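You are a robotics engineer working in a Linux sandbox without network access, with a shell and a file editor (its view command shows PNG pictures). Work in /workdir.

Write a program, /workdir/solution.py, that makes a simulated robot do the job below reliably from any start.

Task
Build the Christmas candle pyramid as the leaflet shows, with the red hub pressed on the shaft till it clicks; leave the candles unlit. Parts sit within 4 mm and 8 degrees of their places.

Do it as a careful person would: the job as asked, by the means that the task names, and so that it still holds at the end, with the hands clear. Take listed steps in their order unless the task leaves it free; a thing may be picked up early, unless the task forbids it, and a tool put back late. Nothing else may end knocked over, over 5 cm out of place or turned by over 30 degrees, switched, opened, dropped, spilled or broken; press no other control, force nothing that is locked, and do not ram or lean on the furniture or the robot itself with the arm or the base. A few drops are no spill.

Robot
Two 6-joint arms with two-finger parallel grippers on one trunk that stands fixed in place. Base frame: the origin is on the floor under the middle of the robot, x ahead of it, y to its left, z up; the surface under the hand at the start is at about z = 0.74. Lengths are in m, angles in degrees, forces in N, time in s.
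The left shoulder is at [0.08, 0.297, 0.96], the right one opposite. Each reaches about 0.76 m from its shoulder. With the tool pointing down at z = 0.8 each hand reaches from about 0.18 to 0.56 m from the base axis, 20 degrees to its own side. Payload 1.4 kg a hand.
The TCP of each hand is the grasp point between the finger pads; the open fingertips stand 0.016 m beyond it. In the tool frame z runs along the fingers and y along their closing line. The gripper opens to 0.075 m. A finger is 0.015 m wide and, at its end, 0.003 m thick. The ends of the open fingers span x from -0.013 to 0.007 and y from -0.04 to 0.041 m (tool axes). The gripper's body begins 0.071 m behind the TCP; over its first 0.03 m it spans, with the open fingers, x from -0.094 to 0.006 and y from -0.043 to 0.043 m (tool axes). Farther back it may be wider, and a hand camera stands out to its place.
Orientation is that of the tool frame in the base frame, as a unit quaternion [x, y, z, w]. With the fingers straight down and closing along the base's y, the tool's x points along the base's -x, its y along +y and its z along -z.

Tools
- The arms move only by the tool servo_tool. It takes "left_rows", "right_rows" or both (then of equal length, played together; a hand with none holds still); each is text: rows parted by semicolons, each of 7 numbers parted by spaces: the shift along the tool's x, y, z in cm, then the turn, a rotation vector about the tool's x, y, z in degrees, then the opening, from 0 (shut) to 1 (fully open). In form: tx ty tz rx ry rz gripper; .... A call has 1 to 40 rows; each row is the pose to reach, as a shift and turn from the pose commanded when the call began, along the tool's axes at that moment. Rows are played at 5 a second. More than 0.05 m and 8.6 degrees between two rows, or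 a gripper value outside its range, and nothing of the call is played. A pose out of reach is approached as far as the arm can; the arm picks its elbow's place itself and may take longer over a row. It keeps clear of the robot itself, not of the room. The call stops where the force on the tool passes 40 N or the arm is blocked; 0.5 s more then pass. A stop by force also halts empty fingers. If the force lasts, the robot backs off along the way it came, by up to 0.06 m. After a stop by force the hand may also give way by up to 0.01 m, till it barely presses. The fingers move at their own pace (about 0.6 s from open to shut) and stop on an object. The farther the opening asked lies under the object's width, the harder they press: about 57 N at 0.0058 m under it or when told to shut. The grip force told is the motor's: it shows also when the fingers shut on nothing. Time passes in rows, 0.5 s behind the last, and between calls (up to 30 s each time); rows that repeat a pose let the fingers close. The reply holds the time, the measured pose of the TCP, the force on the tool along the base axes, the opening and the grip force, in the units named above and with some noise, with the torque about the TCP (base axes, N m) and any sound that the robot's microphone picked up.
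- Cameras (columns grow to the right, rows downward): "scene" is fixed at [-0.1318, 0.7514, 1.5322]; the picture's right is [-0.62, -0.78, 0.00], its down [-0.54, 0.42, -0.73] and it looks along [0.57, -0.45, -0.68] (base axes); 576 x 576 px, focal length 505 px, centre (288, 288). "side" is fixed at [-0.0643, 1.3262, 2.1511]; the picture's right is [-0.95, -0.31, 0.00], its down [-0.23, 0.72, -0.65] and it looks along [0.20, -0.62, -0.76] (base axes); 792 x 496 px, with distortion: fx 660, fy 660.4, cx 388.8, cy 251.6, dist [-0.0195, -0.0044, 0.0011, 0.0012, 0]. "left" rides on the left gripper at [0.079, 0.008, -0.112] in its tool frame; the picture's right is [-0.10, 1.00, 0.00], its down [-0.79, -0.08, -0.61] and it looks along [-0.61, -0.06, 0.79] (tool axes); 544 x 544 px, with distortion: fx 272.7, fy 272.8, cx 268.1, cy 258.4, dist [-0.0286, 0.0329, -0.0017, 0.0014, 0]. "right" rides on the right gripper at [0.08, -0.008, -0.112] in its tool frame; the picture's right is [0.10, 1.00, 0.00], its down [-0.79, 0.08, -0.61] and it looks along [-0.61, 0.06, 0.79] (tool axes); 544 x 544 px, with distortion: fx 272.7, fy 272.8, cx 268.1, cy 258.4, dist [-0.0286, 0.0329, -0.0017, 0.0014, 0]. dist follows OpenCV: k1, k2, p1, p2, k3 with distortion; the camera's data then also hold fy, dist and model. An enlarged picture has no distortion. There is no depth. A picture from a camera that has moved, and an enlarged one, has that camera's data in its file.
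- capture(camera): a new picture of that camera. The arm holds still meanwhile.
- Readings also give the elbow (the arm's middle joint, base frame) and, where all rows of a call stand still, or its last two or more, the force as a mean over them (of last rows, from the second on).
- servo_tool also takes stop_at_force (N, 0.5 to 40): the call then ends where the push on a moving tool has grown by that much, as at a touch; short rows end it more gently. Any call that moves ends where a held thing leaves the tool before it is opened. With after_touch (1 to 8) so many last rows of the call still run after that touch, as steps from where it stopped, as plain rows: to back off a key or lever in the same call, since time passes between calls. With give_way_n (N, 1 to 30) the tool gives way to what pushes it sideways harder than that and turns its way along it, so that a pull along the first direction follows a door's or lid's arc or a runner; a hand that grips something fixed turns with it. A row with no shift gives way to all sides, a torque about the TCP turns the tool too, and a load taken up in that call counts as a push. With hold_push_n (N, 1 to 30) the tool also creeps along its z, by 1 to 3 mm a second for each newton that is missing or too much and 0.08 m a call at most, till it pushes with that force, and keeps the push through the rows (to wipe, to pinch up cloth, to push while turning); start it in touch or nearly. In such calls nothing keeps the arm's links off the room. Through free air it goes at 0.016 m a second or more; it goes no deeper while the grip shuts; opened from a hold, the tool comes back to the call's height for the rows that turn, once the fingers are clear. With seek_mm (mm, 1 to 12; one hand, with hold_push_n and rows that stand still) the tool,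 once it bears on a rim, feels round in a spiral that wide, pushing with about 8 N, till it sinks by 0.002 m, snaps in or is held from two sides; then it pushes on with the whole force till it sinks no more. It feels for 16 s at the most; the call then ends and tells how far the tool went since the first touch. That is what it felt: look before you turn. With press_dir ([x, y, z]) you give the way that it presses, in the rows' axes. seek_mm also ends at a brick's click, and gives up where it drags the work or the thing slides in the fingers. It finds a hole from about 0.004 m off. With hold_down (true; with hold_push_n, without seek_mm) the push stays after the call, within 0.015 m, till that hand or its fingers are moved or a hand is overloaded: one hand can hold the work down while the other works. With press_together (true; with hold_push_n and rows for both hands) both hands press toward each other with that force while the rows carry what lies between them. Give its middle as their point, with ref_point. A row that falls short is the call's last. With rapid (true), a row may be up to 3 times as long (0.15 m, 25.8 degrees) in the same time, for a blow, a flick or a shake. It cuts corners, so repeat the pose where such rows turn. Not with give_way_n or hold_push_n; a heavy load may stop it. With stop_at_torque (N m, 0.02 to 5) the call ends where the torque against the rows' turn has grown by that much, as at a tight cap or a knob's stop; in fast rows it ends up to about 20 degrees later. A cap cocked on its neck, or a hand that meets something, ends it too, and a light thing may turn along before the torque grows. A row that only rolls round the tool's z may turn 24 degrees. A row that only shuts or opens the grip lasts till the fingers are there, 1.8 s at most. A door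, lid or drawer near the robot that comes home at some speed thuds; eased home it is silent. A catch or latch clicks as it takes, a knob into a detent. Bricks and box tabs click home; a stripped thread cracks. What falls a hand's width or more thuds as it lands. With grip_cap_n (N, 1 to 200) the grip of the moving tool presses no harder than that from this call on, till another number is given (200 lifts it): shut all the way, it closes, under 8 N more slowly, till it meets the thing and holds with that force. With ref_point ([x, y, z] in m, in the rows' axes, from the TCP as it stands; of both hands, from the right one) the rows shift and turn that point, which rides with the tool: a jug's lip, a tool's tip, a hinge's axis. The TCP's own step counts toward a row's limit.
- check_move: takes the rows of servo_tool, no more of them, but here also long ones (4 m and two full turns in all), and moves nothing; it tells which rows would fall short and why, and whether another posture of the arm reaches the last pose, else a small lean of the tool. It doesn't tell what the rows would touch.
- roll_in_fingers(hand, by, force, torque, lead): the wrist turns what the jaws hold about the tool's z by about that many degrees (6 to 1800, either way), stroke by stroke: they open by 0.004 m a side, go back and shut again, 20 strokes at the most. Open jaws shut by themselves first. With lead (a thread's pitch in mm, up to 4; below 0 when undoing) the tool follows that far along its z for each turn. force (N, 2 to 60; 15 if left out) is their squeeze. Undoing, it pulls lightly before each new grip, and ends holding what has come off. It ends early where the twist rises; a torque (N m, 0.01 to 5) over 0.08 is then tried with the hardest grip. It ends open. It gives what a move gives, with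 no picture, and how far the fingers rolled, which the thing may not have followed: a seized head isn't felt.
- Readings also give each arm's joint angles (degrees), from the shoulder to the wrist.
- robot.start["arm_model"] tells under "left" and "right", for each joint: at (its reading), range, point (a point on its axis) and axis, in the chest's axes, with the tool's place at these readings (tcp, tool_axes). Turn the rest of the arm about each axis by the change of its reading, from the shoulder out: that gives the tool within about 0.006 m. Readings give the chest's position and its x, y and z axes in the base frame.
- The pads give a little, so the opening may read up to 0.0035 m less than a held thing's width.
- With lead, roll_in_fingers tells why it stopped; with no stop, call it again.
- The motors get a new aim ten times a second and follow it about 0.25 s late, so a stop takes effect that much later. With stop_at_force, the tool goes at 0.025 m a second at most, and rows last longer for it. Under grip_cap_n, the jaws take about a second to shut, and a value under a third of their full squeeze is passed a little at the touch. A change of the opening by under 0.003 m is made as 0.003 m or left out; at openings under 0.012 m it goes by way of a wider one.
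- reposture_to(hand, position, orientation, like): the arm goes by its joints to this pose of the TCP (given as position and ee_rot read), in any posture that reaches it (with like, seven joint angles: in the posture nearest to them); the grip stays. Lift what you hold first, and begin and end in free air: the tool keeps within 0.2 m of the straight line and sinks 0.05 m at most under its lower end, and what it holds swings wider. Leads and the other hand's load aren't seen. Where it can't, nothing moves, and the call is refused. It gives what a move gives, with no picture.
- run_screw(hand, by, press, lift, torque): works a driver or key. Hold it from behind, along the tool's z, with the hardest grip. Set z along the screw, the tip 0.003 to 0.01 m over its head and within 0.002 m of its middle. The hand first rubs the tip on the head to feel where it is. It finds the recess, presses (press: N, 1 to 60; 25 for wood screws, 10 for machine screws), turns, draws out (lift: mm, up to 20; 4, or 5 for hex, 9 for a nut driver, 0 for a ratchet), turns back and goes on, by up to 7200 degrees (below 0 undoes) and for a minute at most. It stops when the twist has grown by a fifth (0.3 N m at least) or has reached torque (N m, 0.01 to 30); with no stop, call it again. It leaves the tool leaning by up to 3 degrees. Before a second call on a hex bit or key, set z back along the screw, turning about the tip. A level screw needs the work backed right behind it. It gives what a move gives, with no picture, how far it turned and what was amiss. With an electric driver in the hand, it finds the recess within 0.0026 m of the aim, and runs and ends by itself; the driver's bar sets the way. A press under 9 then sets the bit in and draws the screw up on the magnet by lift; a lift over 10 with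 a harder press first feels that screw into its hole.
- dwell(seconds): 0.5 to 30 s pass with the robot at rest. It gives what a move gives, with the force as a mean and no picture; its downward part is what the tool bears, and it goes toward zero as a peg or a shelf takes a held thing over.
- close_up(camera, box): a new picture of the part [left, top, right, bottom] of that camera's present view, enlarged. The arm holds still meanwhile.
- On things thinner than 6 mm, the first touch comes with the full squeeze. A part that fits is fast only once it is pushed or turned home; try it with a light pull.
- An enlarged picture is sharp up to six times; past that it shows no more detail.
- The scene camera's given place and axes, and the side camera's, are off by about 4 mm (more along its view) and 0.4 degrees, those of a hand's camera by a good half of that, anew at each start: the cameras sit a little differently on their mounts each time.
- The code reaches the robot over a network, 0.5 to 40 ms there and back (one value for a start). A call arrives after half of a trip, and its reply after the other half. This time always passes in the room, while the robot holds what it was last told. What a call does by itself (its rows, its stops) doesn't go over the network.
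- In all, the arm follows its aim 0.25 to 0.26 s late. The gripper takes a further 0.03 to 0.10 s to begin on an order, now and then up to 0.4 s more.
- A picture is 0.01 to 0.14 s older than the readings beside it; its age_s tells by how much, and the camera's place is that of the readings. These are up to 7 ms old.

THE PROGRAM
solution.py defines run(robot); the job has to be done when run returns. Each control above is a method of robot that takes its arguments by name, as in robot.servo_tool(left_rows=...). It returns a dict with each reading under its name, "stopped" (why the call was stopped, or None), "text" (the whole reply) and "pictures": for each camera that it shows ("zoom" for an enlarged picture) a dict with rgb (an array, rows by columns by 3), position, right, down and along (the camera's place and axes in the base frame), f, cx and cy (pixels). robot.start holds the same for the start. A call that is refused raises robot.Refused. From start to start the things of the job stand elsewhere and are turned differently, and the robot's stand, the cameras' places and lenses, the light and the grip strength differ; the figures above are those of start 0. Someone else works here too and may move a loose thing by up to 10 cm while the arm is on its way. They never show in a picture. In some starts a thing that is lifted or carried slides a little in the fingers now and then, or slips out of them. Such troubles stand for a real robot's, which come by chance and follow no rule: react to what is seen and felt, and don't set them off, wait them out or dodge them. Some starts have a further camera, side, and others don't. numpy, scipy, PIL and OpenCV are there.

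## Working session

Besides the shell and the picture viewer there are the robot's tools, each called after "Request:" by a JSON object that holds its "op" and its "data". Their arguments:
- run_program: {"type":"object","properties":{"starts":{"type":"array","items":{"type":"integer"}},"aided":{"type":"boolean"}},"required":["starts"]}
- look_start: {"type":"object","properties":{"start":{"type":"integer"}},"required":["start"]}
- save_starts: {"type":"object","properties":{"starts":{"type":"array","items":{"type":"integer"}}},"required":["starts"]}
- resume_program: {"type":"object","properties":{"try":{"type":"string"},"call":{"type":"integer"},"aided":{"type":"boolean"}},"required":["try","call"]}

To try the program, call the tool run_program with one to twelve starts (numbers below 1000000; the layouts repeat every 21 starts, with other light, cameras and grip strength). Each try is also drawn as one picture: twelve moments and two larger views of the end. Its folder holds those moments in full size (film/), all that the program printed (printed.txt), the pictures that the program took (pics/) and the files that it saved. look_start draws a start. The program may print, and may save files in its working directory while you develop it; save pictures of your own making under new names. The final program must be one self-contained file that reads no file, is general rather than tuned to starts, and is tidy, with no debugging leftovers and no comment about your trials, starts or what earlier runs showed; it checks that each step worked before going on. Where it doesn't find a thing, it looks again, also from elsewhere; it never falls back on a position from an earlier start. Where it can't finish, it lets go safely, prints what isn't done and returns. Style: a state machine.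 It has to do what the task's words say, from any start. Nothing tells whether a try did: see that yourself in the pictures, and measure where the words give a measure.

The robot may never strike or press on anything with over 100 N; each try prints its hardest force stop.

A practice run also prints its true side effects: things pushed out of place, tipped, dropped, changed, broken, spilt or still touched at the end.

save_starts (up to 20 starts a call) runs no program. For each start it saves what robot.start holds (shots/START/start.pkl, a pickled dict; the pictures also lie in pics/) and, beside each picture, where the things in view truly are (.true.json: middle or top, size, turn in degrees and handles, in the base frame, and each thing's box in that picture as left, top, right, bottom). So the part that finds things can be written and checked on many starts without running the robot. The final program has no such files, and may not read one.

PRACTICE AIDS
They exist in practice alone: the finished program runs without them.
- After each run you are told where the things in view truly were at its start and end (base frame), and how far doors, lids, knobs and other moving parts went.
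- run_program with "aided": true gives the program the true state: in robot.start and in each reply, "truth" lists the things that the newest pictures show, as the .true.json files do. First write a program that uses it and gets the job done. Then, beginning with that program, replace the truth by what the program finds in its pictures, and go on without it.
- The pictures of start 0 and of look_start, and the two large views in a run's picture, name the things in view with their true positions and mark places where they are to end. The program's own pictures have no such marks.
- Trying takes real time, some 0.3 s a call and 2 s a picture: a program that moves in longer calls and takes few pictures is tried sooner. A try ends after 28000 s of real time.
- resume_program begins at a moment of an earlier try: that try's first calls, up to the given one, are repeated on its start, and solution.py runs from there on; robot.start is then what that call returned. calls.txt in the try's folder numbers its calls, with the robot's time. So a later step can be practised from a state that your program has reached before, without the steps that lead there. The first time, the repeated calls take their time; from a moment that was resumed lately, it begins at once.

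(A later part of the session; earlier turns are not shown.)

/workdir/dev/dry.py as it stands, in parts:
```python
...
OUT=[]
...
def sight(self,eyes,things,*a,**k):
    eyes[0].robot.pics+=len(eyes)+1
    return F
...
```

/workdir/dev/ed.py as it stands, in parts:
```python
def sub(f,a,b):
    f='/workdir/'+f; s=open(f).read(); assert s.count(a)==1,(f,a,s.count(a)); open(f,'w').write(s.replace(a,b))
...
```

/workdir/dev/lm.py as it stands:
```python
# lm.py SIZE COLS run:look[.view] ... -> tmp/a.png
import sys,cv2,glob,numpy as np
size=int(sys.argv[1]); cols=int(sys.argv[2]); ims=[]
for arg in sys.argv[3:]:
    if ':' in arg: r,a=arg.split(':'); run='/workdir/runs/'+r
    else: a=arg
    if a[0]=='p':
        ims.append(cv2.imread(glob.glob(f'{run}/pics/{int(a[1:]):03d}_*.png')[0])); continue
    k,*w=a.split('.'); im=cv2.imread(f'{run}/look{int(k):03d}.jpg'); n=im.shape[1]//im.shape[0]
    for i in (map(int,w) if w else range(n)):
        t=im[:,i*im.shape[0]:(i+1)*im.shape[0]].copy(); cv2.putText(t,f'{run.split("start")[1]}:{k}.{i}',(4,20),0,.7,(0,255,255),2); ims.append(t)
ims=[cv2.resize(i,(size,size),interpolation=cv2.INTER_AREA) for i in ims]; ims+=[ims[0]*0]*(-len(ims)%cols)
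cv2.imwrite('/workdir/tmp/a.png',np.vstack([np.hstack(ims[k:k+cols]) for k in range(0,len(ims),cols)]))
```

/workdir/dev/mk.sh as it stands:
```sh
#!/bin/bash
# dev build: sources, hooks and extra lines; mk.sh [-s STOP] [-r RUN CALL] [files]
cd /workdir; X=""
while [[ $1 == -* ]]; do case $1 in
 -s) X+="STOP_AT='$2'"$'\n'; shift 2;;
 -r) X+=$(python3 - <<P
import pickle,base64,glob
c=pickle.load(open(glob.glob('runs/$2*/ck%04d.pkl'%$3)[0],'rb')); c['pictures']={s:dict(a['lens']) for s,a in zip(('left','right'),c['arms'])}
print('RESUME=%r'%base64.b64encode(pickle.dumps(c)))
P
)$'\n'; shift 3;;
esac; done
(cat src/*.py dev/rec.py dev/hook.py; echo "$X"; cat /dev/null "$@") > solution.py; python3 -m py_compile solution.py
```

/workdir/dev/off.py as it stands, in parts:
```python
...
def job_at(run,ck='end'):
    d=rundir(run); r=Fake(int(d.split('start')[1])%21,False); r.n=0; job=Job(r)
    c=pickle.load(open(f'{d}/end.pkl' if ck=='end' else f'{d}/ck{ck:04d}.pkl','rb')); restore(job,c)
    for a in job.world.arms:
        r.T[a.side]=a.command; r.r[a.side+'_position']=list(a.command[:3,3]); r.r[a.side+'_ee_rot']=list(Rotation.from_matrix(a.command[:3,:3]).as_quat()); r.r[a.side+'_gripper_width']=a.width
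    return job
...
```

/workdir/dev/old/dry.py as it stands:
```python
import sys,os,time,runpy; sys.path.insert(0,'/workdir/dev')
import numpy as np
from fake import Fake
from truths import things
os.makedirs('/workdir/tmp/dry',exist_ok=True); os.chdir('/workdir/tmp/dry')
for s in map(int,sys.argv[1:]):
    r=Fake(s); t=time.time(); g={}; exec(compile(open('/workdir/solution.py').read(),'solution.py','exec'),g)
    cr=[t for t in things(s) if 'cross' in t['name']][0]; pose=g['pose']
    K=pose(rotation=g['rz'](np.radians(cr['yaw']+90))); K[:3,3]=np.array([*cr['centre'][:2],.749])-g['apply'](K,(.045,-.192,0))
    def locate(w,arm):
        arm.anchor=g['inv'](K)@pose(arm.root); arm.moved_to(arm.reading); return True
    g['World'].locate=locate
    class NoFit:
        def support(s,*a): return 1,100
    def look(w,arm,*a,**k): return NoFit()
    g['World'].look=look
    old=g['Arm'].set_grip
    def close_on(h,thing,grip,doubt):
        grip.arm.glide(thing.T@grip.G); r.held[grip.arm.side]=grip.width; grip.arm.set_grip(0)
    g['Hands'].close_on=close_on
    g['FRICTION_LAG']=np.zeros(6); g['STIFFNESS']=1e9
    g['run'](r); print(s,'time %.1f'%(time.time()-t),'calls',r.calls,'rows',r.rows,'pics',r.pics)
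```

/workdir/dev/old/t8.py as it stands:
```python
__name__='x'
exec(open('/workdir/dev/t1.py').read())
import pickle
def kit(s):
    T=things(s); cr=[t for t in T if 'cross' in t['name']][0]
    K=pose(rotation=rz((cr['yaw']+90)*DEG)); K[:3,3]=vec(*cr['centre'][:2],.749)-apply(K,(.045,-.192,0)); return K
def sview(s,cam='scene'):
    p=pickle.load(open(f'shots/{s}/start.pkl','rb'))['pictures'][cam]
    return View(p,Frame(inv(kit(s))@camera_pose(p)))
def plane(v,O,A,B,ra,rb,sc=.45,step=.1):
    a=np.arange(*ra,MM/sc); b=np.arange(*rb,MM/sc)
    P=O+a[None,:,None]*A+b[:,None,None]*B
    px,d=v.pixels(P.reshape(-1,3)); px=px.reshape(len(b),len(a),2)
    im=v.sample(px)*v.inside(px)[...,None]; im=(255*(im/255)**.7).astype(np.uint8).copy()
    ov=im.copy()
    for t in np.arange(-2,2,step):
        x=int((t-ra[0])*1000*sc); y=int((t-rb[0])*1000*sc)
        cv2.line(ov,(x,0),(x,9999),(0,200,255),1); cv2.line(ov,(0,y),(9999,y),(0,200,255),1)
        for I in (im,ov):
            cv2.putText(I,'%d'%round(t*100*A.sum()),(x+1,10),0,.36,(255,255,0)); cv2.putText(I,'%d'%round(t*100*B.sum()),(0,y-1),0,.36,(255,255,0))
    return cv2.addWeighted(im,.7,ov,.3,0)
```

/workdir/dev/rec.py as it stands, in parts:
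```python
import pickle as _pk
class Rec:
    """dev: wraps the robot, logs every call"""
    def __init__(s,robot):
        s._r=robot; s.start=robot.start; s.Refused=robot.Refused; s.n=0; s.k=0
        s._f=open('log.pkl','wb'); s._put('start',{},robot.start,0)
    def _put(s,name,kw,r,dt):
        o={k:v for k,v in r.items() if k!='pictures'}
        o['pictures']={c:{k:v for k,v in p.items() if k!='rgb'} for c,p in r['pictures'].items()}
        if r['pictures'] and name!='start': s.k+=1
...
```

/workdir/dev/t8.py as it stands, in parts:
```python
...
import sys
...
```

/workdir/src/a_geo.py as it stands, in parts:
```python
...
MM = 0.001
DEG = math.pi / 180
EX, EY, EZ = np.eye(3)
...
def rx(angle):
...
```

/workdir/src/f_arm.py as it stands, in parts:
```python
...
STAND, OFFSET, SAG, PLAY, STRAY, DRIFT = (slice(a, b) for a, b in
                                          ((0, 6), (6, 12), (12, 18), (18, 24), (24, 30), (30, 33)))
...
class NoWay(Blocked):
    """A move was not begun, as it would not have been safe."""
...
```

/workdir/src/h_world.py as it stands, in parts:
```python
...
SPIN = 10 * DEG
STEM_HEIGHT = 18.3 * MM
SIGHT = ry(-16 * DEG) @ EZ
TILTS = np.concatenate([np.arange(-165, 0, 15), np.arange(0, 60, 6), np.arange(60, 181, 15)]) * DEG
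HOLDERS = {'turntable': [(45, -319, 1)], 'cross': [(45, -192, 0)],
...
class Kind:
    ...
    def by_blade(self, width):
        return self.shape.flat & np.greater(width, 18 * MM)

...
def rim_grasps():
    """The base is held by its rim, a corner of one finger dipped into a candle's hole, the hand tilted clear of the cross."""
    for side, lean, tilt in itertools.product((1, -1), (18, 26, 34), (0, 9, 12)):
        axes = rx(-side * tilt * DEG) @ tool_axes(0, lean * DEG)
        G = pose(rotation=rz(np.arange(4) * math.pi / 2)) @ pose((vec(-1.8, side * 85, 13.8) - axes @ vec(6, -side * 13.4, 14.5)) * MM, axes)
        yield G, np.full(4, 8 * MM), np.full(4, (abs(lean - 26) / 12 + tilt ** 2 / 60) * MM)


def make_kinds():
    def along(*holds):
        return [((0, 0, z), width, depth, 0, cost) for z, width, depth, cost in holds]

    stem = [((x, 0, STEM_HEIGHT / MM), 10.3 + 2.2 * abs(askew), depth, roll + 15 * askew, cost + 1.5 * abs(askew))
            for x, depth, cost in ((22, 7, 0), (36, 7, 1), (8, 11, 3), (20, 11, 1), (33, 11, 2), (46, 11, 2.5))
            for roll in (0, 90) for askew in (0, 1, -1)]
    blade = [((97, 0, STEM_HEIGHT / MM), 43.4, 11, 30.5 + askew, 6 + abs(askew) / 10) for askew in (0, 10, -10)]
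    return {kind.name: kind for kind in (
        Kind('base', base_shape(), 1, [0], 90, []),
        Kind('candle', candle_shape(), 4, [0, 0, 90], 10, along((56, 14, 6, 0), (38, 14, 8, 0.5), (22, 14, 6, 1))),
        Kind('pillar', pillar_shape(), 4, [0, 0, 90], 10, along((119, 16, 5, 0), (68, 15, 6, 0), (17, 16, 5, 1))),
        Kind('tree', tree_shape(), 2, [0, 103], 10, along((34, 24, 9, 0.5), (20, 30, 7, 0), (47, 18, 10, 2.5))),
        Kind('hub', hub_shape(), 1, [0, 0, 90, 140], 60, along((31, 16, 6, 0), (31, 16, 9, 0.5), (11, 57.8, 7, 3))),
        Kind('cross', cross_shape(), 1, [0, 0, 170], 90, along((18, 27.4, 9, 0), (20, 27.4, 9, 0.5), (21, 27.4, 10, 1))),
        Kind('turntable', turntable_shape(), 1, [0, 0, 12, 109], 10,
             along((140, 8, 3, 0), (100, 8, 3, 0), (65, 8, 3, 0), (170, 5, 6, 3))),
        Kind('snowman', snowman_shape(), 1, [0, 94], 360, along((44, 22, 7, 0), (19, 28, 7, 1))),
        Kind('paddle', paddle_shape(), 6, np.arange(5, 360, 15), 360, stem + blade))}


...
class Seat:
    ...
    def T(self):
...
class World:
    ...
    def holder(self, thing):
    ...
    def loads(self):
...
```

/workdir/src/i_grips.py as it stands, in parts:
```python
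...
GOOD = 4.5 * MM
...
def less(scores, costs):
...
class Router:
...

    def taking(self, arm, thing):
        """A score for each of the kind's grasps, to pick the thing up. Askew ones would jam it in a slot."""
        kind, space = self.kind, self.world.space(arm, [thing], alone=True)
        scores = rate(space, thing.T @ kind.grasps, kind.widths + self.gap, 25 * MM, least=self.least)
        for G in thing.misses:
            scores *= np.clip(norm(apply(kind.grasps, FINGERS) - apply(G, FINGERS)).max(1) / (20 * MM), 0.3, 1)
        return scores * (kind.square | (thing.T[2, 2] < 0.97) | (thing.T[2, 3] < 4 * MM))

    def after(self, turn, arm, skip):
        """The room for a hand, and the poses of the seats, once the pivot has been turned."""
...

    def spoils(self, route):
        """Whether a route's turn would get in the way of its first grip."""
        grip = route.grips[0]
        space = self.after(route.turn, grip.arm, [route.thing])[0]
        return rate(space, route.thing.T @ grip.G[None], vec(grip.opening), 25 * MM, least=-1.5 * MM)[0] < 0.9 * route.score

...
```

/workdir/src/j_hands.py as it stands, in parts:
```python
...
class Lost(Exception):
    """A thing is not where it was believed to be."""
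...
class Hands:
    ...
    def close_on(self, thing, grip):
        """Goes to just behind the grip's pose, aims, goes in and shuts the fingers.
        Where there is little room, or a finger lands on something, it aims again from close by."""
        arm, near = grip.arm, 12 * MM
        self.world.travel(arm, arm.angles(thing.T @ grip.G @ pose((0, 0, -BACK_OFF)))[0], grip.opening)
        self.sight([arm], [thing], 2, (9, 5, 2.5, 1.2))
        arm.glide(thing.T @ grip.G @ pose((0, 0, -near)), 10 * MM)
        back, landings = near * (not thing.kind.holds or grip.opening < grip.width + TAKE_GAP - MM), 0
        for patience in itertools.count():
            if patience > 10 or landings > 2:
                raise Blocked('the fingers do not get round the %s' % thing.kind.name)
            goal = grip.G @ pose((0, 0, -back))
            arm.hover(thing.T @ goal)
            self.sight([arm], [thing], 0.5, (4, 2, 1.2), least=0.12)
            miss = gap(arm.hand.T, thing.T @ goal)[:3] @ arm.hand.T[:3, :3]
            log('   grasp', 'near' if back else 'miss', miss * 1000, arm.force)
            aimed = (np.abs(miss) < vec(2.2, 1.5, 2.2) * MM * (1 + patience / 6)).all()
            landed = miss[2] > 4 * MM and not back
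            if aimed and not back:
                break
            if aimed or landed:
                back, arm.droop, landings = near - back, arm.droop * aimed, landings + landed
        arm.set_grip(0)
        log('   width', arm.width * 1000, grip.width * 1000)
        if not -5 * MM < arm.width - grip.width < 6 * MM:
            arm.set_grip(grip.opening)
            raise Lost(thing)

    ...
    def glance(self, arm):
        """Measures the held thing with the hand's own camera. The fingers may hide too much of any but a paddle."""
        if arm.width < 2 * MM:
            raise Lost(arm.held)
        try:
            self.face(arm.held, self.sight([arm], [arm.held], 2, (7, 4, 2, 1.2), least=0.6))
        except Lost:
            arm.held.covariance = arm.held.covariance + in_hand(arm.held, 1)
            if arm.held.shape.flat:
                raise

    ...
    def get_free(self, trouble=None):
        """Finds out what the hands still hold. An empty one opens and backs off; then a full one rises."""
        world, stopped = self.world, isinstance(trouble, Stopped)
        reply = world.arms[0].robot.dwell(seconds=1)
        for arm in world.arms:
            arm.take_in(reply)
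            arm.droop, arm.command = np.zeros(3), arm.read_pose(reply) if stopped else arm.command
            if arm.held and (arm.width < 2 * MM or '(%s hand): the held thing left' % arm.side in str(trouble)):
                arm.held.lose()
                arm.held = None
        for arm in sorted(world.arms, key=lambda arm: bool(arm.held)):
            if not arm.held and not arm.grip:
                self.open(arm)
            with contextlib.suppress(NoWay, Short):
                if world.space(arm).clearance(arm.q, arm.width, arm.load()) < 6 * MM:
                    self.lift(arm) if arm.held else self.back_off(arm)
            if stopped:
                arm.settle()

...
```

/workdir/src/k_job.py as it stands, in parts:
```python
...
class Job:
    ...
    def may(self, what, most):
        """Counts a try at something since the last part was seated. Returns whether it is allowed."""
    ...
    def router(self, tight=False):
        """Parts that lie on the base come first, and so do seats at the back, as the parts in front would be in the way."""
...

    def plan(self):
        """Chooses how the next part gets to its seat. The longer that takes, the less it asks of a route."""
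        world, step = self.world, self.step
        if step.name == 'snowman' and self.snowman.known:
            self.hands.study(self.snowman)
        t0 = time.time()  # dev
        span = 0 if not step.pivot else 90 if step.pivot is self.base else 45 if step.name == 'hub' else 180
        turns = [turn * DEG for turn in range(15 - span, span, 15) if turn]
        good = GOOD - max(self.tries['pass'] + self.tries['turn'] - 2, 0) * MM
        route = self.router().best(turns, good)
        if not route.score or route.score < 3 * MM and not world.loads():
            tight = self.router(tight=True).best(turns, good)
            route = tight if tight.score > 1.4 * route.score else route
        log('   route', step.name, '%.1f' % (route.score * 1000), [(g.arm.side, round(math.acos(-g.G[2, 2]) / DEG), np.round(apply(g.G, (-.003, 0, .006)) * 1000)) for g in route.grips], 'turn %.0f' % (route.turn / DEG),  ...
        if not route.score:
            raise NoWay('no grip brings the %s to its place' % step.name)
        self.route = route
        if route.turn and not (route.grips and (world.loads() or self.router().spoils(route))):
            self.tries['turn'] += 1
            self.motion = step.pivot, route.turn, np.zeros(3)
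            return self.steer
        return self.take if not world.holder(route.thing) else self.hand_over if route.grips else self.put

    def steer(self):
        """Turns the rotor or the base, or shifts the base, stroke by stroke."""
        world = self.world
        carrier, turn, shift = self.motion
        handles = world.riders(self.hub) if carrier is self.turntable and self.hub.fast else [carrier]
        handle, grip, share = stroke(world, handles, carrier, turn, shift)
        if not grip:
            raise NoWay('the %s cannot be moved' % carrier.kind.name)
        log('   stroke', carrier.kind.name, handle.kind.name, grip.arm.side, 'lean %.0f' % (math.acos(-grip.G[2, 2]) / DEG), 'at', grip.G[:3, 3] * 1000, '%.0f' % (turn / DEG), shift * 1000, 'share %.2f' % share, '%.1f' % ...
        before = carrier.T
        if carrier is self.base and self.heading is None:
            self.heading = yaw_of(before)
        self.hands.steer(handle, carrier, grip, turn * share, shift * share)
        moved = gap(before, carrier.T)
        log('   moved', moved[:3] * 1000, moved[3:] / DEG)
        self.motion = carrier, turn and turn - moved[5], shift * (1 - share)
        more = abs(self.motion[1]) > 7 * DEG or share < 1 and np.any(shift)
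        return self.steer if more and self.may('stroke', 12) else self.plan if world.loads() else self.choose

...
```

```bash
cd /workdir/dev && export OMP_NUM_THREADS=1 OPENBLAS_NUM_THREADS=1 && cat ed.py && cat > e1.py <<'E'
from ed import *
sub(H,"(31, 16, 9, 0.5)","(32, 16, 9, 0.5)")
sub(H,"np.full(4, (abs(lean - 26) / 12 + tilt ** 2 / 60) * MM)","np.full(4, (abs(lean - 26) / 12 + tilt ** 2 / 60 + 3 * (lean < 2 * tilt)) * MM)")
sub(J,"self.sight([arm], [thing], 2, (9, 5, 2.5, 1.2))","self.sight([arm], [thing], 2, (9, 5, 2.5, 1.2), least=0.35 if self.world.holder(thing) else 0.42)")
sub(I,'''    def taking(self, arm, thing):
        """A score for each of the kind's grasps, to pick the thing up. Askew ones would jam it in a slot."""
        kind, space = self.kind, self.world.space(arm, [thing], alone=True)
''','''    def taking(self, arm, thing, turn=0.0):
        """A score for each of the kind's grasps, to pick the thing up. Askew ones would jam it in a slot."""
        kind, space = self.kind, self.after(turn, arm, [thing])[0]
''')
sub(I,'''    def spoils(self, route):''','''    def uncovering(self, turns):
        """The turn after which the pivot's load is least in the way of a hand that takes one of the things; 0 if none helps."""
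        def merit(turn):
            return max(np.mean([self.taking(arm, thing, turn + slip * DEG).max() for slip in (-6, 0, 6)])
                       for arm in self.world.arms for thing in self.things) * (1 - abs(turn) / 20)

        return max([0.0] + turns, key=merit)

    def spoils(self, route):''')
sub(K,'''        if not route.score:
            raise NoWay('no grip brings the %s to its place' % step.name)
''','''        if not route.score:
            return self.uncover
''')
sub(K,'''    def steer(self):''','''    def uncover(self):
        """A paddle that lies under the fan may come free between two of those that are fitted."""
        turn = 0
        if self.step.name == 'paddle' and not self.world.loads() and self.may('uncover', 4):
            turn = self.router(tight=True).uncovering(self.turns())
        if not turn:
            raise NoWay('no grip brings the %s to its place' % self.step.name)
        self.motion = self.turntable, turn, np.zeros(3)
        return self.steer

    def steer(self):''')
sub(K,'''        span = 0 if not step.pivot else 90 if step.pivot is self.base else 45 if step.name == 'hub' else 180
        turns = [turn * DEG for turn in range(15 - span, span, 15) if turn]
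        good = GOOD''','''        turns, good = self.turns(), GOOD''')
sub(K,'''    def plan(self):''','''    def turns(self):
        """The turns of the step's pivot that are worth a thought."""
        span = 0 if not self.step.pivot else 90 if self.step.pivot is self.base else 45 if self.step.name == 'hub' else 180
        return [turn * DEG for turn in range(15 - span, span, 15) if turn]

    def plan(self):''')
E
python3 e1.py && cd .. && dev/mk.sh && cd dev && python3 - <<'E'
from dry import *
job=job_at('036_start97',928); state=job.choose; job.shaken=False
for a in job.world.arms: a.state[STRAY]=0; a.state[DRIFT]=0
t=time.time()
try:
  for n in range(30):
    OUT.append('== '+state.__name__+' %.0f'%(time.time()-t)); state=state()
    if not state: break
except Exception as e: OUT.append(repr(e)); traceback.print_exc()
print('\n'.join(l[:200] for l in OUT if l.startswith(('==','   route','   stroke','No','   put'))))
E
```

```text
def sub(f,a,b):
    f='/workdir/'+f; s=open(f).read(); assert s.count(a)==1,(f,a,s.count(a)); open(f,'w').write(s.replace(a,b))
def between(f,a,b,new):
    f='/workdir/'+f; s=open(f).read(); i=s.index(a); j=s.index(b,i) if b else len(s); open(f,'w').write(s[:i]+new+s[j:])
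A,B,C,Dd,E,F,G,H,I,J,K=('src/'+n+'.py' for n in 'a_geo b_shape c_parts d_see e_find f_arm g_plan h_world i_grips j_hands k_job'.split())
== choose 0
== plan 0
   route paddle 0.0 [] turn 0 0.4s
== uncover 0
== steer 11
   stroke turntable paddle right lean 60 at [29.51 -0.   19.29] -75 [0. 0. 0.] share 1.00 8.4
== choose 12
== plan 12
   route paddle 0.5 [('left', 90, array([ 7., -7., 18.])), ('right', 90, array([46.,  7., 18.])), ('left', 30, array([19.,  0., 25.]))] turn 0 4.9s
== take 17
== plan 17
   route paddle 6.3 [('left', 90, array([ 7., -7., 18.])), ('right', 90, array([46.,  7., 18.])), ('left', 30, array([19.,  0., 25.]))] turn 0 2.0s
== hand_over 19
== plan 19
   route paddle 6.3 [('right', 90, array([46.,  7., 18.])), ('left', 30, array([19.,  0., 25.]))] turn 0 0.2s
== hand_over 20
== plan 20
   route paddle 7.3 [] turn 0 0.0s
== put 20
   put left lean 30 [ -5.56  14.14 178.38] 7.3
== verify 20
== choose 20
== inspect 20
== steer 20
   stroke turntable paddle left lean 45 at [29.  -0.  21.2] 99 [0. 0. 0.] share 1.00 9.1
== choose 21
== inspect 21
== <lambda> 21
```

```bash
cd /workdir && dev/mk.sh -r 036_start97 928 && ls -la solution.py
```

```text
-rw-r--r-- 1 agent agent 244572 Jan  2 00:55 solution.py
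```

Request:
{"op": "resume_program", "data": {"try": "036_start97", "call": 928}}

```text
start 97: the program ran to its end; ended at 1957 s after 773 calls; force stops 3, the hardest at 43 N; side effects: none; picture: runs/037_start97/film.png
truly, at the start (base frame, m): eight-sided pyramid base middle [0.571, 0.108, 0.758], turned -88.0 degrees; white turntable middle [0.629, -0.209, 0.84], turned -88.0 degrees; wooden snowman middle [0.407, 0.158, 0.781], turned -88.0 degrees; wooden fir tree middle [0.351, 0.414, 0.782], turned 114.0 degrees; wooden fir tree middle [0.368, 0.017, 0.782], turned 108.0 degrees; turned pillar middle [0.488, -0.033, 0.819], turned -88.0 degrees; turned pillar middle [0.49, -0.079, 0.819], turned -88.0 degrees; turned pillar middle [0.492, -0.125, 0.819], turned -88.0 degrees; turned pillar middle [0.494, -0.171, 0.819], turned -88.0 degrees; top cross middle [0.623, -0.082, 0.761], turned -88.0 degrees; fan paddle middle [0.407, 0.507, 0.756], turned -25.0 degrees; fan paddle middle [0.474, 0.349, 0.771], turned -88.0 degrees; fan paddle middle [0.338, 0.285, 0.752], turned -65.0 degrees; fan paddle middle [0.607, 0.43, 0.771], turned -88.0 degrees; fan paddle middle [0.642, 0.355, 0.762], turned -98.0 degrees; fan paddle middle [0.538, 0.258, 0.761], turned 40.0 degrees
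truly, at the end (base frame, m): eight-sided pyramid base middle [0.573, 0.107, 0.758], turned -86.0 degrees; white turntable middle [0.574, 0.107, 0.845], turned -82.0 degrees; wooden snowman middle [0.539, 0.103, 0.801], turned -81.0 degrees; wooden fir tree middle [0.587, 0.14, 0.804], turned 128.0 degrees; wooden fir tree middle [0.595, 0.08, 0.804], turned 112.0 degrees; turned pillar middle [0.629, 0.058, 0.824], turned -32.0 degrees; turned pillar middle [0.621, 0.162, 0.824], turned -50.0 degrees; turned pillar middle [0.517, 0.155, 0.824], turned -42.0 degrees; turned pillar middle [0.525, 0.051, 0.824], turned -49.0 degrees; top cross middle [0.573, 0.107, 0.894], turned -86.0 degrees; fan paddle middle [0.585, 0.036, 0.94], turned -172.0 degrees; fan paddle middle [0.564, 0.178, 0.94], turned 8.0 degrees; fan paddle middle [0.642, 0.081, 0.939], turned -112.0 degrees; fan paddle middle [0.631, 0.152, 0.939], turned -52.0 degrees; fan paddle middle [0.508, 0.134, 0.94], turned 68.0 degrees; fan paddle middle [0.518, 0.063, 0.94], turned 128.0 degrees
The pyramid is built.
seated 20 troubles 8 calls 1701
```

```bash
cd /workdir && grep -v "hover\|confirm\|look \| | sd\|twin\|   at \|lag\|settle" runs/037_start97/dev.txt | cut -c1-190 | head -120
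```

```text
== choose call 928 cpu 2
== plan call 928 cpu 2
   route paddle 0.0 [] turn 0 0.5s
== uncover call 928 cpu 2
== steer call 928 cpu 17
   stroke turntable paddle right lean 60 at [29.51 -0.   19.29] -75 [0. 0. 0.] share 1.00 8.4
   grasp miss [1.33 0.13 0.09] [-5.59 -2.92 -0.66]
   width 9.2 10.3
   steered -74.66514141040633 [-1.46  0.98 -0.  ] [-5.71 -9.82 -0.55]
   moved [-0.26 -1.14  0.28] [ -0.34  -0.5  -73.2 ]
== choose call 943 cpu 19
== plan call 943 cpu 19
   route paddle 0.0 [] turn 0 6.2s
== uncover call 943 cpu 25
!! trouble NoWay('no grip brings the paddle to its place') 
== recover call 943 cpu 39
== survey call 945 cpu 39
   rotor 0.80 [0.5, -0.9]
   facing 25.7 -0.3 yaw 89
   examined snowman True [-0.04  0.06 -0.12 -0.46 -0.35 -5.75]
== choose call 987 cpu 44
== plan call 987 cpu 44
   route paddle 0.8 [('left', 90, array([33., -7., 18.])), ('right', 60, array([ 1.,  0., 17.])), ('left', 45, array([33.,  0., 25.]))] turn 0 5.9s
== take call 987 cpu 50
   grasp near [ 1.82 -0.46  9.31] [-21.37   4.11  29.8 ]
   grasp near [-0.11  0.51  6.22] [-16.17   6.13  32.03]
   grasp near [0.51 0.34 5.84] [-19.65   4.61  30.81]
   grasp near [ 2.35 -0.34  8.3 ] [-16.19   4.03  32.44]
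!! trouble Stopped('stopped in row 1 (left hand): the force on the tool passed its limit at 43 N (the readings are from after the stop); the commanded pose is now the measured one') 
== recover call 1012 cpu 51
== survey call 1018 cpu 51
   rotor 0.76 [1.0, -0.5]
   facing 30.9 -0.3 yaw 89
   examined snowman True [-0.12  0.09 -0.08 -0.5  -0.22 -5.41]
== choose call 1059 cpu 55
== plan call 1059 cpu 55
   route paddle 0.0 [] turn 0 6.4s
== uncover call 1059 cpu 62
!! trouble NoWay('no grip brings the paddle to its place') 
== recover call 1059 cpu 76
== survey call 1060 cpu 76
   rotor 0.78 [1.1, 0.9]
== choose call 1097 cpu 81
== plan call 1097 cpu 81
   route paddle 0.5 [('left', 90, array([ 7., -7., 18.])), ('right', 90, array([46.,  7., 18.])), ('left', 30, array([19.,  0., 25.]))] turn 15 6.7s
== take call 1097 cpu 87
   grasp near [ 0.91 -1.19 -1.16] [ 3.61 -0.11 -1.67]
   grasp miss [ 1.32 -0.8   6.77] [-6.51  2.22 13.33]
   grasp near [ 0.7   0.   -1.99] [ 9.31 -0.32 -1.32]
   grasp miss [ 1.21 -0.23  6.86] [-9.97  1.1  12.91]
   grasp near [ 0.41 -0.05 -1.89] [ 6.97 -1.09 -2.53]
   grasp miss [0.95 0.29 6.9 ] [-9.47  1.38 14.51]
!! trouble Blocked('the fingers do not get round the paddle') 
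== recover call 1132 cpu 88
== survey call 1134 cpu 88
   rotor 0.87 [-0.1, -0.6]
   examined tree True [-0.13  0.23  0.17  0.18  0.14 -0.  ]
== choose call 1174 cpu 93
== plan call 1174 cpu 93
   route paddle 0.1 [('left', 90, array([ 7., -7., 18.])), ('right', 90, array([46.,  7., 18.])), ('left', 30, array([19.,  0., 25.]))] turn 0 6.0s
== take call 1174 cpu 99
   grasp near [ 0.1  -0.06  0.4 ] [-5.8   0.21 -0.05]
   grasp miss [ 1.15 -0.76  6.87] [-8.98  2.85 13.11]
   grasp near [-0.36 -0.13 -2.49] [-1.93 -0.7  -1.31]
   grasp miss [ 0.26 -0.24  6.81] [-3.24  1.84 14.66]
   grasp near [-0.71 -0.13 -2.77] [-0.52 -0.58 -1.9 ]
   grasp miss [ 1.52 -0.55  6.99] [-8.64  1.63 12.52]
!! trouble Blocked('the fingers do not get round the paddle') 
== recover call 1206 cpu 100
== survey call 1208 cpu 100
   rotor 0.78 [-0.0, 0.7]
   facing 37.5 -0.3 yaw 89
   examined snowman True [-0.17  0.25  0.19 -0.61 -0.42 -5.44]
== choose call 1249 cpu 105
== plan call 1249 cpu 105
   route paddle 0.0 [('left', 90, array([ 7., -7., 18.])), ('right', 90, array([46.,  7., 18.])), ('left', 30, array([19.,  0., 25.]))] turn 0 5.9s
== take call 1249 cpu 111
   grasp near [-0.17 -1.4   1.22] [-5.31  0.19  0.95]
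   grasp miss [ 0.6  -0.74  6.88] [-7.96  2.89 11.72]
   grasp near [-1.83  0.31 -1.86] [ 7.26 -1.4  -2.43]
   grasp miss [ 2.26 -0.03  6.86] [-8.42  2.12 14.32]
   grasp near [-2.21 -0.28 -1.6 ] [-2.07 -1.4  -1.11]
   grasp miss [ 1.2  -0.94  5.98] [-8.78  2.43 11.31]
!! trouble Blocked('the fingers do not get round the paddle') 
== recover call 1279 cpu 112
== survey call 1281 cpu 112
   rotor 0.88 [0.8, -0.2]
== choose call 1318 cpu 116
== plan call 1318 cpu 116
   route paddle 0.2 [('left', 90, array([46., -7., 18.])), ('right', 48, array([ 7.,  0., 25.])), ('left', 60, array([35.,  0., 25.]))] turn 0 7.1s
== take call 1318 cpu 123
   grasp near [ 0.64 -0.12  4.24] [-11.78   1.21  14.6 ]
   grasp near [ 0.76 -0.1   4.27] [-15.72   3.46  21.05]
   grasp near [ 0.68 -0.11  4.17] [-12.35   5.19  24.67]
   grasp near [ 0.56 -0.12  4.5 ] [-16.76   5.34  26.24]
   grasp near [ 0.49 -0.05  4.67] [-17.23   5.66  25.23]
   grasp near [ 0.51 -0.04  4.62] [-16.15   5.6   26.74]
   grasp near [ 0.51 -0.04  4.6 ] [-15.81   4.28  25.95]
   grasp near [ 0.52 -0.03  4.58] [-15.6    4.47  25.55]
!! trouble Stopped('stopped in row 4 (left hand): the force on the tool passed its limit at 43 N (the readings are from after the stop); the commanded pose is now the measured one') 
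== recover call 1364 cpu 125
== survey call 1370 cpu 125
   rotor 0.83 [0.1, 0.1]
== choose call 1407 cpu 129
== plan call 1407 cpu 129
   route paddle 0.0 [('left', 90, array([46., -7., 18.])), ('right', 48, array([ 7.,  0., 25.])), ('left', 60, array([35.,  0., 25.]))] turn 0 5.7s
== take call 1407 cpu 134
   grasp near [0.43 0.79 3.95] [-11.76   1.28  12.79]
   grasp near [0.42 0.74 4.08] [-12.05   0.63  19.4 ]
   grasp near [0.32 0.62 4.32] [-12.81   1.88  21.38]
   grasp near [0.32 0.64 4.3 ] [-16.57   2.99  22.95]
   grasp near [0.22 0.6  4.5 ] [-13.12   2.32  25.88]
   grasp near [0.17 0.64 4.58] [-15.61   2.55  25.66]
   grasp near [0.25 0.62 4.56] [-16.21   2.79  27.05]
   grasp near [0.14 0.64 4.64] [-12.99   3.01  25.98]
!! trouble Stopped('stopped in row 3 (left hand): the force on the tool passed its limit at 40 N (the readings are from after the stop); the commanded pose is now the measured one') 
== recover call 1453 cpu 136
== survey call 1459 cpu 136
   rotor 0.86 [0.1, 0.1]
== choose call 1496 cpu 140
```

```bash
cd /workdir && grep -v "hover\|confirm\|look \| | sd\|twin\|   at \|lag\|settle" runs/037_start97/dev.txt | cut -c1-190 | sed -n 120,175p; awk '/^== take call 1097/{on=1} on&&/look/{print; n++} n>4{exit}' runs/037_start97/dev.txt;  awk '/^== take call 1318/{on=1} on&&/look/{print; n++} n>2{exit}' runs/037_start97/dev.txt; awk '/^== take call 987/{on=1} on&&/look/{print; n++} n>2{exit}' runs/037_start97/dev.txt
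```

```text
== choose call 1496 cpu 140
== plan call 1496 cpu 140
   route paddle 0.0 [('left', 90, array([ 8., -7., 18.])), ('right', 90, array([45.,  7., 18.])), ('left', 48, array([19.,  0., 25.]))] turn -120 6.7s
== steer call 1496 cpu 146
   stroke turntable paddle left lean 45 at [29.  -0.  21.2] -120 [0. 0. 0.] share 0.67 9.3
   grasp miss [0.39 0.12 1.49] [-2.95  0.96 -0.53]
   width 9.2 10.3
   steered -79.8740991901246 [0.27 1.42 0.  ] [-8.33 -0.77 -2.17]
   moved [ 0.54  1.23 -0.14] [  0.03   0.32 -76.97]
== steer call 1510 cpu 149
   stroke turntable paddle left lean 30 at [42.01 -0.   22.91] -43 [0. 0. 0.] share 1.00 12.6
   grasp miss [-0.99 -1.6   0.06] [-3.38  2.18 -1.04]
   grasp miss [ 0.61 -0.81  0.29] [-2.42  1.33 -1.03]
   width 9.2 10.3
   steered -42.84995354813362 [-0.56 -0.63  0.  ] [-8.39  0.04 -2.27]
   moved [-0.84 -0.37 -0.06] [ -0.68   0.21 -40.66]
== choose call 1526 cpu 150
== plan call 1526 cpu 150
   route paddle 0.0 [('left', 90, array([ 8., -7., 18.])), ('right', 90, array([45.,  7., 18.])), ('left', 48, array([19.,  0., 25.]))] turn 0 5.9s
== take call 1526 cpu 156
   grasp near [ 1.33 -1.43 -1.11] [ 5.34  0.41 -0.66]
   grasp miss [ 3.71 -0.75  3.62] [-7.94  1.58 12.72]
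   grasp miss [ 4.47 -0.74  2.65] [-4.74  2.9   9.95]
   grasp miss [ 4.4  -0.59  2.49] [-1.42  1.32  9.58]
   grasp miss [ 4.15 -0.52  2.77] [-5.97  1.95  7.74]
   grasp miss [ 4.11 -0.51  2.51] [-6.14  2.87  9.03]
   grasp miss [ 4.03 -0.47  2.62] [-7.02  3.01  7.33]
   width 9.700000000000001 10.3
   lifted [-0.97  0.24 -1.61]
== plan call 1569 cpu 158
   route paddle 3.2 [('left', 91, array([ 10., -12.,  18.])), ('right', 90, array([45.,  7., 18.])), ('left', 48, array([19.,  0., 25.]))] turn 0 2.9s
== hand_over call 1569 cpu 160
   grasp miss [-0.24 -0.98  0.32] [-2.59 -1.92  1.87]
   width 10.1 10.3
== plan call 1585 cpu 161
   route paddle 4.7 [('right', 90, array([45.,  7., 18.])), ('left', 42, array([20.,  0., 25.]))] turn 0 0.4s
== hand_over call 1585 cpu 162
   grasp miss [-0.84  0.23  0.98] [-0.88  2.76  2.88]
   width 9.2 10.3
== plan call 1601 cpu 163
   route paddle 4.6 [] turn 0 0.0s
== put call 1601 cpu 163
   put left lean 42 [ 19.41  -1.97 177.93] 4.6
   eyes 2 [array([ 0.86, -0.11, -0.51]), array([-0.02,  0.84, -0.54])] 0.27680581031612506
   final [ 0.25  0.39 -1.04  0.95 -2.94  0.17] at [-18.76   0.4    8.04]
== verify call 1626 cpu 165
== choose call 1626 cpu 165
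== inspect call 1626 cpu 165
== steer call 1626 cpu 165
   stroke turntable paddle left lean 60 at [29.51 -0.   19.29] -145 [0. 0. 0.] share 0.60 6.8
   grasp miss [-0.88  0.17  0.76] [-2.3   0.13  0.48]
   width 9.0 10.3
   steered -87.04611006683638 [0.26 1.74 0.  ] [-8.21 -1.87 -0.46]
   withdraw NoWay('out of reach')
   moved [ 0.74  1.29 -0.03] [  0.31   0.22 -85.28]
== steer call 1642 cpu 167
     look 47 tray 0.94/616 | l   0.7  -0.0   0.5   0.1   0.1  -0.0 m3
     look 48 tray 0.91/570 | l  -0.1   0.5  -0.4   0.0   0.1   0.0 m1
     look 49 tray 0.91/563 | l   0.9   0.8   2.0   0.1  -0.2   0.0 m15
     look 50 tray 0.94/562 | l  -0.9  -0.7  -1.5  -0.0   0.2  -0.1 m8
     look 51 tray 0.90/560 | l   0.9   0.7   2.1   0.1  -0.2   0.0 m14
     look 108 tray 0.93/580 | l  -0.1   0.9  -0.3   0.1   0.2   0.1 m3
     look 109 tray 0.96/536 | l  -0.0   0.6   1.6   0.0  -0.0   0.1 m8
     look 110 tray 0.96/538 | l  -0.0   0.4   0.7   0.0  -0.1   0.0 m4
     look 17 tray 0.98/580 | l   0.0  -0.7  -0.4   0.0   0.2  -0.1 m6
     look 18 tray 0.86/550 | l   0.7   0.9   3.7   0.0  -0.3   0.1 m31
     look 19 tray 0.18/536 | l   1.3   0.0   1.4  -0.0  -0.2   0.0 m12
```

```bash
cd /workdir && rm -f tmp/a.png && python3 dev/lm.py 540 3 037_start97:47.1 49.1 49.0 109.1 110.1 18.1 && ls tmp/a.png
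```

```text
tmp/a.png
```

View /workdir/tmp/a.png

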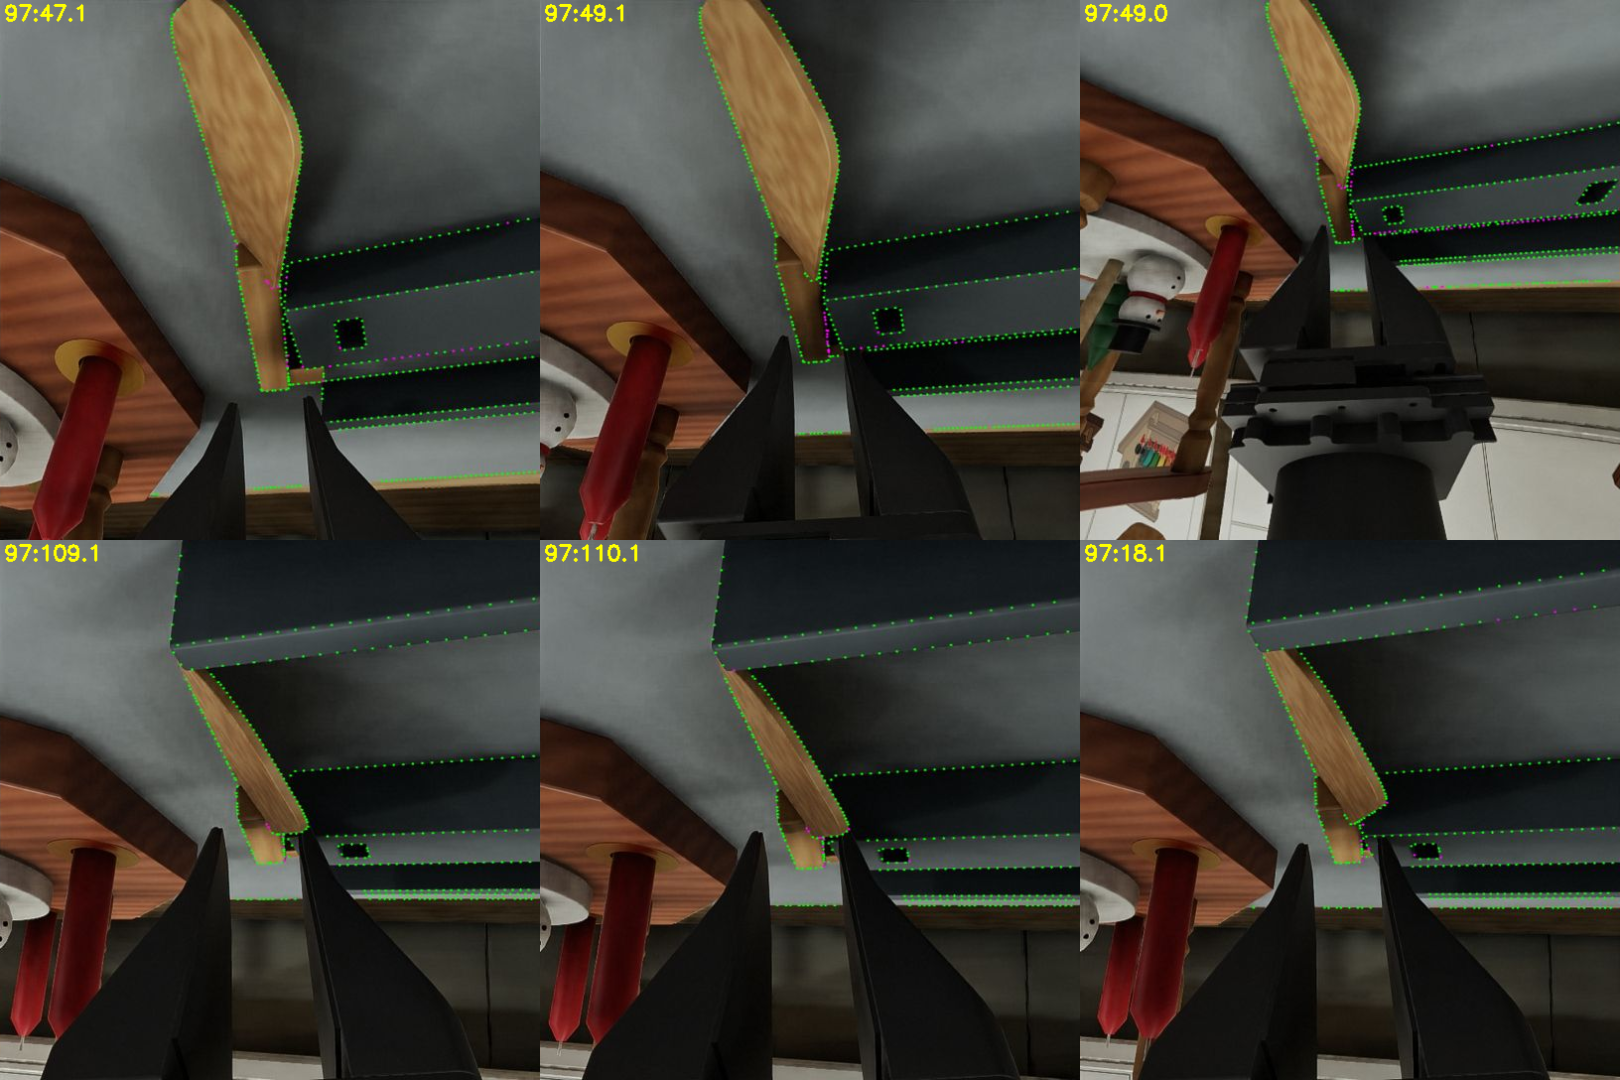

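```bash
cd /workdir/dev && export OMP_NUM_THREADS=1 OPENBLAS_NUM_THREADS=1 && grep -n "width < 2\|by_blade\|flat" ../src/*.py | cut -c1-170 && cat > e1.py <<'E'
from ed import *
sub(H,"return self.shape.flat & np.greater(width, 18 * MM)","return self.shape.flat & (np.greater(width, 18 * MM) | np.less(width, THIN))")
sub(H,"STEM_HEIGHT = 18.3 * MM\n","STEM_HEIGHT = 18.3 * MM\nEMPTY, THIN = 0.5 * MM, 5 * MM\n")
sub(H,'''    blade = [((97, 0, STEM_HEIGHT / MM), 43.4, 11, 30.5 + askew, 6 + abs(askew) / 10) for askew in (0, 10, -10)]
''','''    edges = [((97, 0, STEM_HEIGHT / MM), 43.4, 11, 30.5 + askew, 6 + abs(askew) / 10) for askew in (0, 10, -10)]
    faces = [(rx(30.5 * DEG) @ (94, y, 0) + EZ * STEM_HEIGHT / MM, 2.5, 7, 120.5, 5) for y in (14, -14)]
''')
sub(H,"stem + blade))}","stem + edges + faces))}")
sub(J,'''        if arm.width < 2 * MM:
            raise Lost(arm.held)''','''        if arm.width < EMPTY:
            raise Lost(arm.held)''')
sub(J,'''            if arm.held.shape.flat:
                raise''','''            if arm.held.shape.flat and arm.width > THIN:
                raise''')
sub(J,'''The fingers may hide too much of any but a paddle."""''','''The fingers may hide too much of it,
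        unless it is a paddle that isn't seen edge-on."""''')
sub(J,"arm.held and (arm.width < 2 * MM or","arm.held and (arm.width < EMPTY or")
sub(J,"if not -5 * MM < arm.width - grip.width < 6 * MM:","if not max(grip.width - 5 * MM, EMPTY) < arm.width < grip.width + 6 * MM:")
sub(J,"            if patience > 10 or landings > 2:","            if patience > 10 or landings > 2 or patience and arm.force @ arm.hand.T[:3, 2] < -22:")
E
python3 e1.py && cd .. && dev/mk.sh && cd dev && python3 t8.py 036_start97 672 928 | grep -- "-27" ; python3 - <<'E'
from dry import *
job=job_at('036_start97',928); state=job.choose; job.shaken=False
print(len(job.world.kinds['paddle'].grasps),(job.world.kinds['paddle'].widths<.005).sum())
for a in job.world.arms: a.state[STRAY]=0; a.state[DRIFT]=0
t=time.time()
try:
  for n in range(30):
    OUT.append('== '+state.__name__+' %.0f'%(time.time()-t)); state=state()
    if not state: break
except Exception as e: OUT.append(repr(e)); traceback.print_exc()
print('\n'.join(l[:200] for l in OUT if l.startswith(('==','   route','   stroke','No','   put'))))
E
```

```text
../src/b_shape.py:149:        self.flat = self.stuffs[0] == PINE and not len(self.limbs)
../src/b_shape.py:162:        keep = np.flatnonzero(only_a | only_b | both)
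../src/b_shape.py:169:        keep = np.flatnonzero(np.abs(cosine) < 1)
../src/d_see.py:97:        flat = (pixels - self.middle) / self.focal
../src/d_see.py:98:        return unit(np.concatenate([flat, np.ones(flat.shape[:-1] + (1,))], -1) @ self.camera.T[:3, :3].T)
../src/d_see.py:158:                i = np.flatnonzero(group & shown)
../src/d_see.py:180:            i = np.flatnonzero((self.owner == k) & (self.other < 0))
../src/d_see.py:196:            i = np.flatnonzero(sign)
../src/d_see.py:297:        rows = np.flatnonzero(jacobian.any(1) & (self.score[:, 0] > 0.15))
../src/e_find.py:18:    """Poses of the camera from which the flat parts of the frames would look most like the picture.
../src/e_find.py:113:        near = np.flatnonzero(norm(self.box.cells - np.float32(frame.middle)) < frame.shape.radius + FAR)
../src/e_find.py:119:        A turned shape is found by its colours, a flat one also by its edges."""
../src/e_find.py:121:        flat = shape.flat
../src/e_find.py:133:            if not flat:
../src/e_find.py:138:        count = 200000 if flat else 40000
../src/e_find.py:141:        if flat:
../src/e_find.py:159:            steps = rng.normal(0, width, (24, len(best), 6)) * (vec(3, 3, 3, 50, 70, 200) if flat else vec(6, 6, 6, 250, 150, 250)) / 1000
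../src/e_find.py:171:    inner, outer = (np.flatnonzero(where)[:count] for where in (depth.min(1) < 0, depth.min(1) > 4.5 * MM))
../src/e_find.py:213:    upright = frame.T[2, 2] > 0.9995 and not frame.shape.flat
../src/e_find.py:228:    """Poses with nearly the same outline: a flat part turned over, the squat hub upright at any turn,
../src/e_find.py:231:    if shape.flat:
../src/h_world.py:32:        self.spins = pose(rotation=rz(np.arange(1 if shape.flat else 36) * SPIN))
../src/h_world.py:35:    def by_blade(self, width):
../src/h_world.py:36:        return self.shape.flat & np.greater(width, 18 * MM)
../src/h_world.py:40:        askew = wrap(np.arctan2(G[..., 2, 1], G[..., 1, 1]), math.pi / 2) * (self.shape.flat & ~self.by_blade(width))
../src/h_world.py:47:            for flip in (0, math.pi) if self.shape.flat else (0,):
../src/h_world.py:54:        self.square = np.abs(self.grasps[:, 1, 1] * self.grasps[:, 2, 1]) * self.shape.flat < 0.01
../src/h_world.py:299:        """Of the poses that look alike, takes the one nearest to the last. The base lies flat on the tray."""
../src/i_grips.py:35:        i = np.flatnonzero((openings == opening) & (clear > least))
../src/i_grips.py:160:        return less(scores * ~self.kind.by_blade(widths), (5 * hidden + (1.5 + abs(turn) if turn else 0)) * MM)
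../src/i_grips.py:249:            i = np.flatnonzero(scores > 3 * MM)
../src/i_grips.py:265:        for i in np.flatnonzero((scores > 0) & (kind.widths == kind.widths[0])):
../src/j_hands.py:90:        elif thing.shape.flat:
../src/j_hands.py:199:        if arm.width < 2 * MM:
../src/j_hands.py:205:            if arm.held.shape.flat:
../src/j_hands.py:358:            if arm.held and (arm.width < 2 * MM or '(%s hand): the held thing left' % arm.side in str(trouble)):
  tight False [-27. 151.  12.] buried False [('left', 3, 12.2), ('right', 0, 0.0)]
  tight True [-27. 151.  12.] buried False [('left', 5, 12.2), ('right', 0, 0.0)]
  tight False [-27. 151.  12.] buried False [('left', 4, 12.2), ('right', 0, 0.0)]
  tight True [-27. 151.  12.] buried False [('left', 4, 12.2), ('right', 0, 0.0)]
1504 91
== choose 0
== plan 0
   route paddle 7.2 [('left', 119, array([ 94., -13.,  11.])), ('right', 60, array([35.,  0., 25.]))] turn 0 3.5s
== take 4
== plan 4
   route paddle 9.1 [('left', 119, array([ 94., -13.,  11.])), ('right', 60, array([35.,  0., 25.]))] turn 0 0.3s
== hand_over 4
== plan 5
   route paddle 11.1 [] turn 0 0.0s
== put 5
   put right lean 60 [-15.84  -3.27 178.38] 11.1
== verify 5
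== choose 5
== inspect 5
== steer 5
   stroke turntable paddle left lean 45 at [29.  -0.  21.2] 24 [0. 0. 0.] share 1.00 9.5
== choose 6
== inspect 6
== <lambda> 6
```

```bash
cd /workdir && dev/mk.sh -r 036_start97 928 && ls -la solution.py
```

```text
-rw-r--r-- 1 agent agent 244877 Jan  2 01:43 solution.py
```

Request:
{"op": "resume_program", "data": {"try": "036_start97", "call": 928}}

```text
start 97: the program ran to its end; ended at 1193 s after 114 calls; force stops 0; side effects: none; picture: runs/038_start97/film.png
truly, at the start (base frame, m): eight-sided pyramid base middle [0.571, 0.108, 0.758], turned -88.0 degrees; white turntable middle [0.629, -0.209, 0.84], turned -88.0 degrees; wooden snowman middle [0.407, 0.158, 0.781], turned -88.0 degrees; wooden fir tree middle [0.351, 0.414, 0.782], turned 114.0 degrees; wooden fir tree middle [0.368, 0.017, 0.782], turned 108.0 degrees; turned pillar middle [0.488, -0.033, 0.819], turned -88.0 degrees; turned pillar middle [0.49, -0.079, 0.819], turned -88.0 degrees; turned pillar middle [0.492, -0.125, 0.819], turned -88.0 degrees; turned pillar middle [0.494, -0.171, 0.819], turned -88.0 degrees; top cross middle [0.623, -0.082, 0.761], turned -88.0 degrees; fan paddle middle [0.407, 0.507, 0.756], turned -25.0 degrees; fan paddle middle [0.474, 0.349, 0.771], turned -88.0 degrees; fan paddle middle [0.338, 0.285, 0.752], turned -65.0 degrees; fan paddle middle [0.607, 0.43, 0.771], turned -88.0 degrees; fan paddle middle [0.642, 0.355, 0.762], turned -98.0 degrees; fan paddle middle [0.538, 0.258, 0.761], turned 40.0 degrees
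truly, at the end (base frame, m): eight-sided pyramid base middle [0.571, 0.107, 0.758], turned -86.0 degrees; white turntable middle [0.572, 0.107, 0.845], turned -88.0 degrees; wooden snowman middle [0.537, 0.106, 0.801], turned -87.0 degrees; wooden fir tree middle [0.588, 0.138, 0.804], turned 123.0 degrees; wooden fir tree middle [0.591, 0.078, 0.804], turned 106.0 degrees; turned pillar middle [0.627, 0.059, 0.824], turned -32.0 degrees; turned pillar middle [0.62, 0.163, 0.824], turned -51.0 degrees; turned pillar middle [0.516, 0.156, 0.824], turned -41.0 degrees; turned pillar middle [0.523, 0.052, 0.824], turned -50.0 degrees; top cross middle [0.572, 0.107, 0.894], turned -86.0 degrees; fan paddle middle [0.576, 0.035, 0.94], turned -177.0 degrees; fan paddle middle [0.568, 0.179, 0.94], turned 3.0 degrees; fan paddle middle [0.636, 0.074, 0.94], turned -117.0 degrees; fan paddle middle [0.632, 0.146, 0.94], turned -57.0 degrees; fan paddle middle [0.508, 0.139, 0.94], turned 63.0 degrees; fan paddle middle [0.512, 0.068, 0.94], turned 123.0 degrees
The pyramid is built.
seated 20 troubles 0 calls 1042
```

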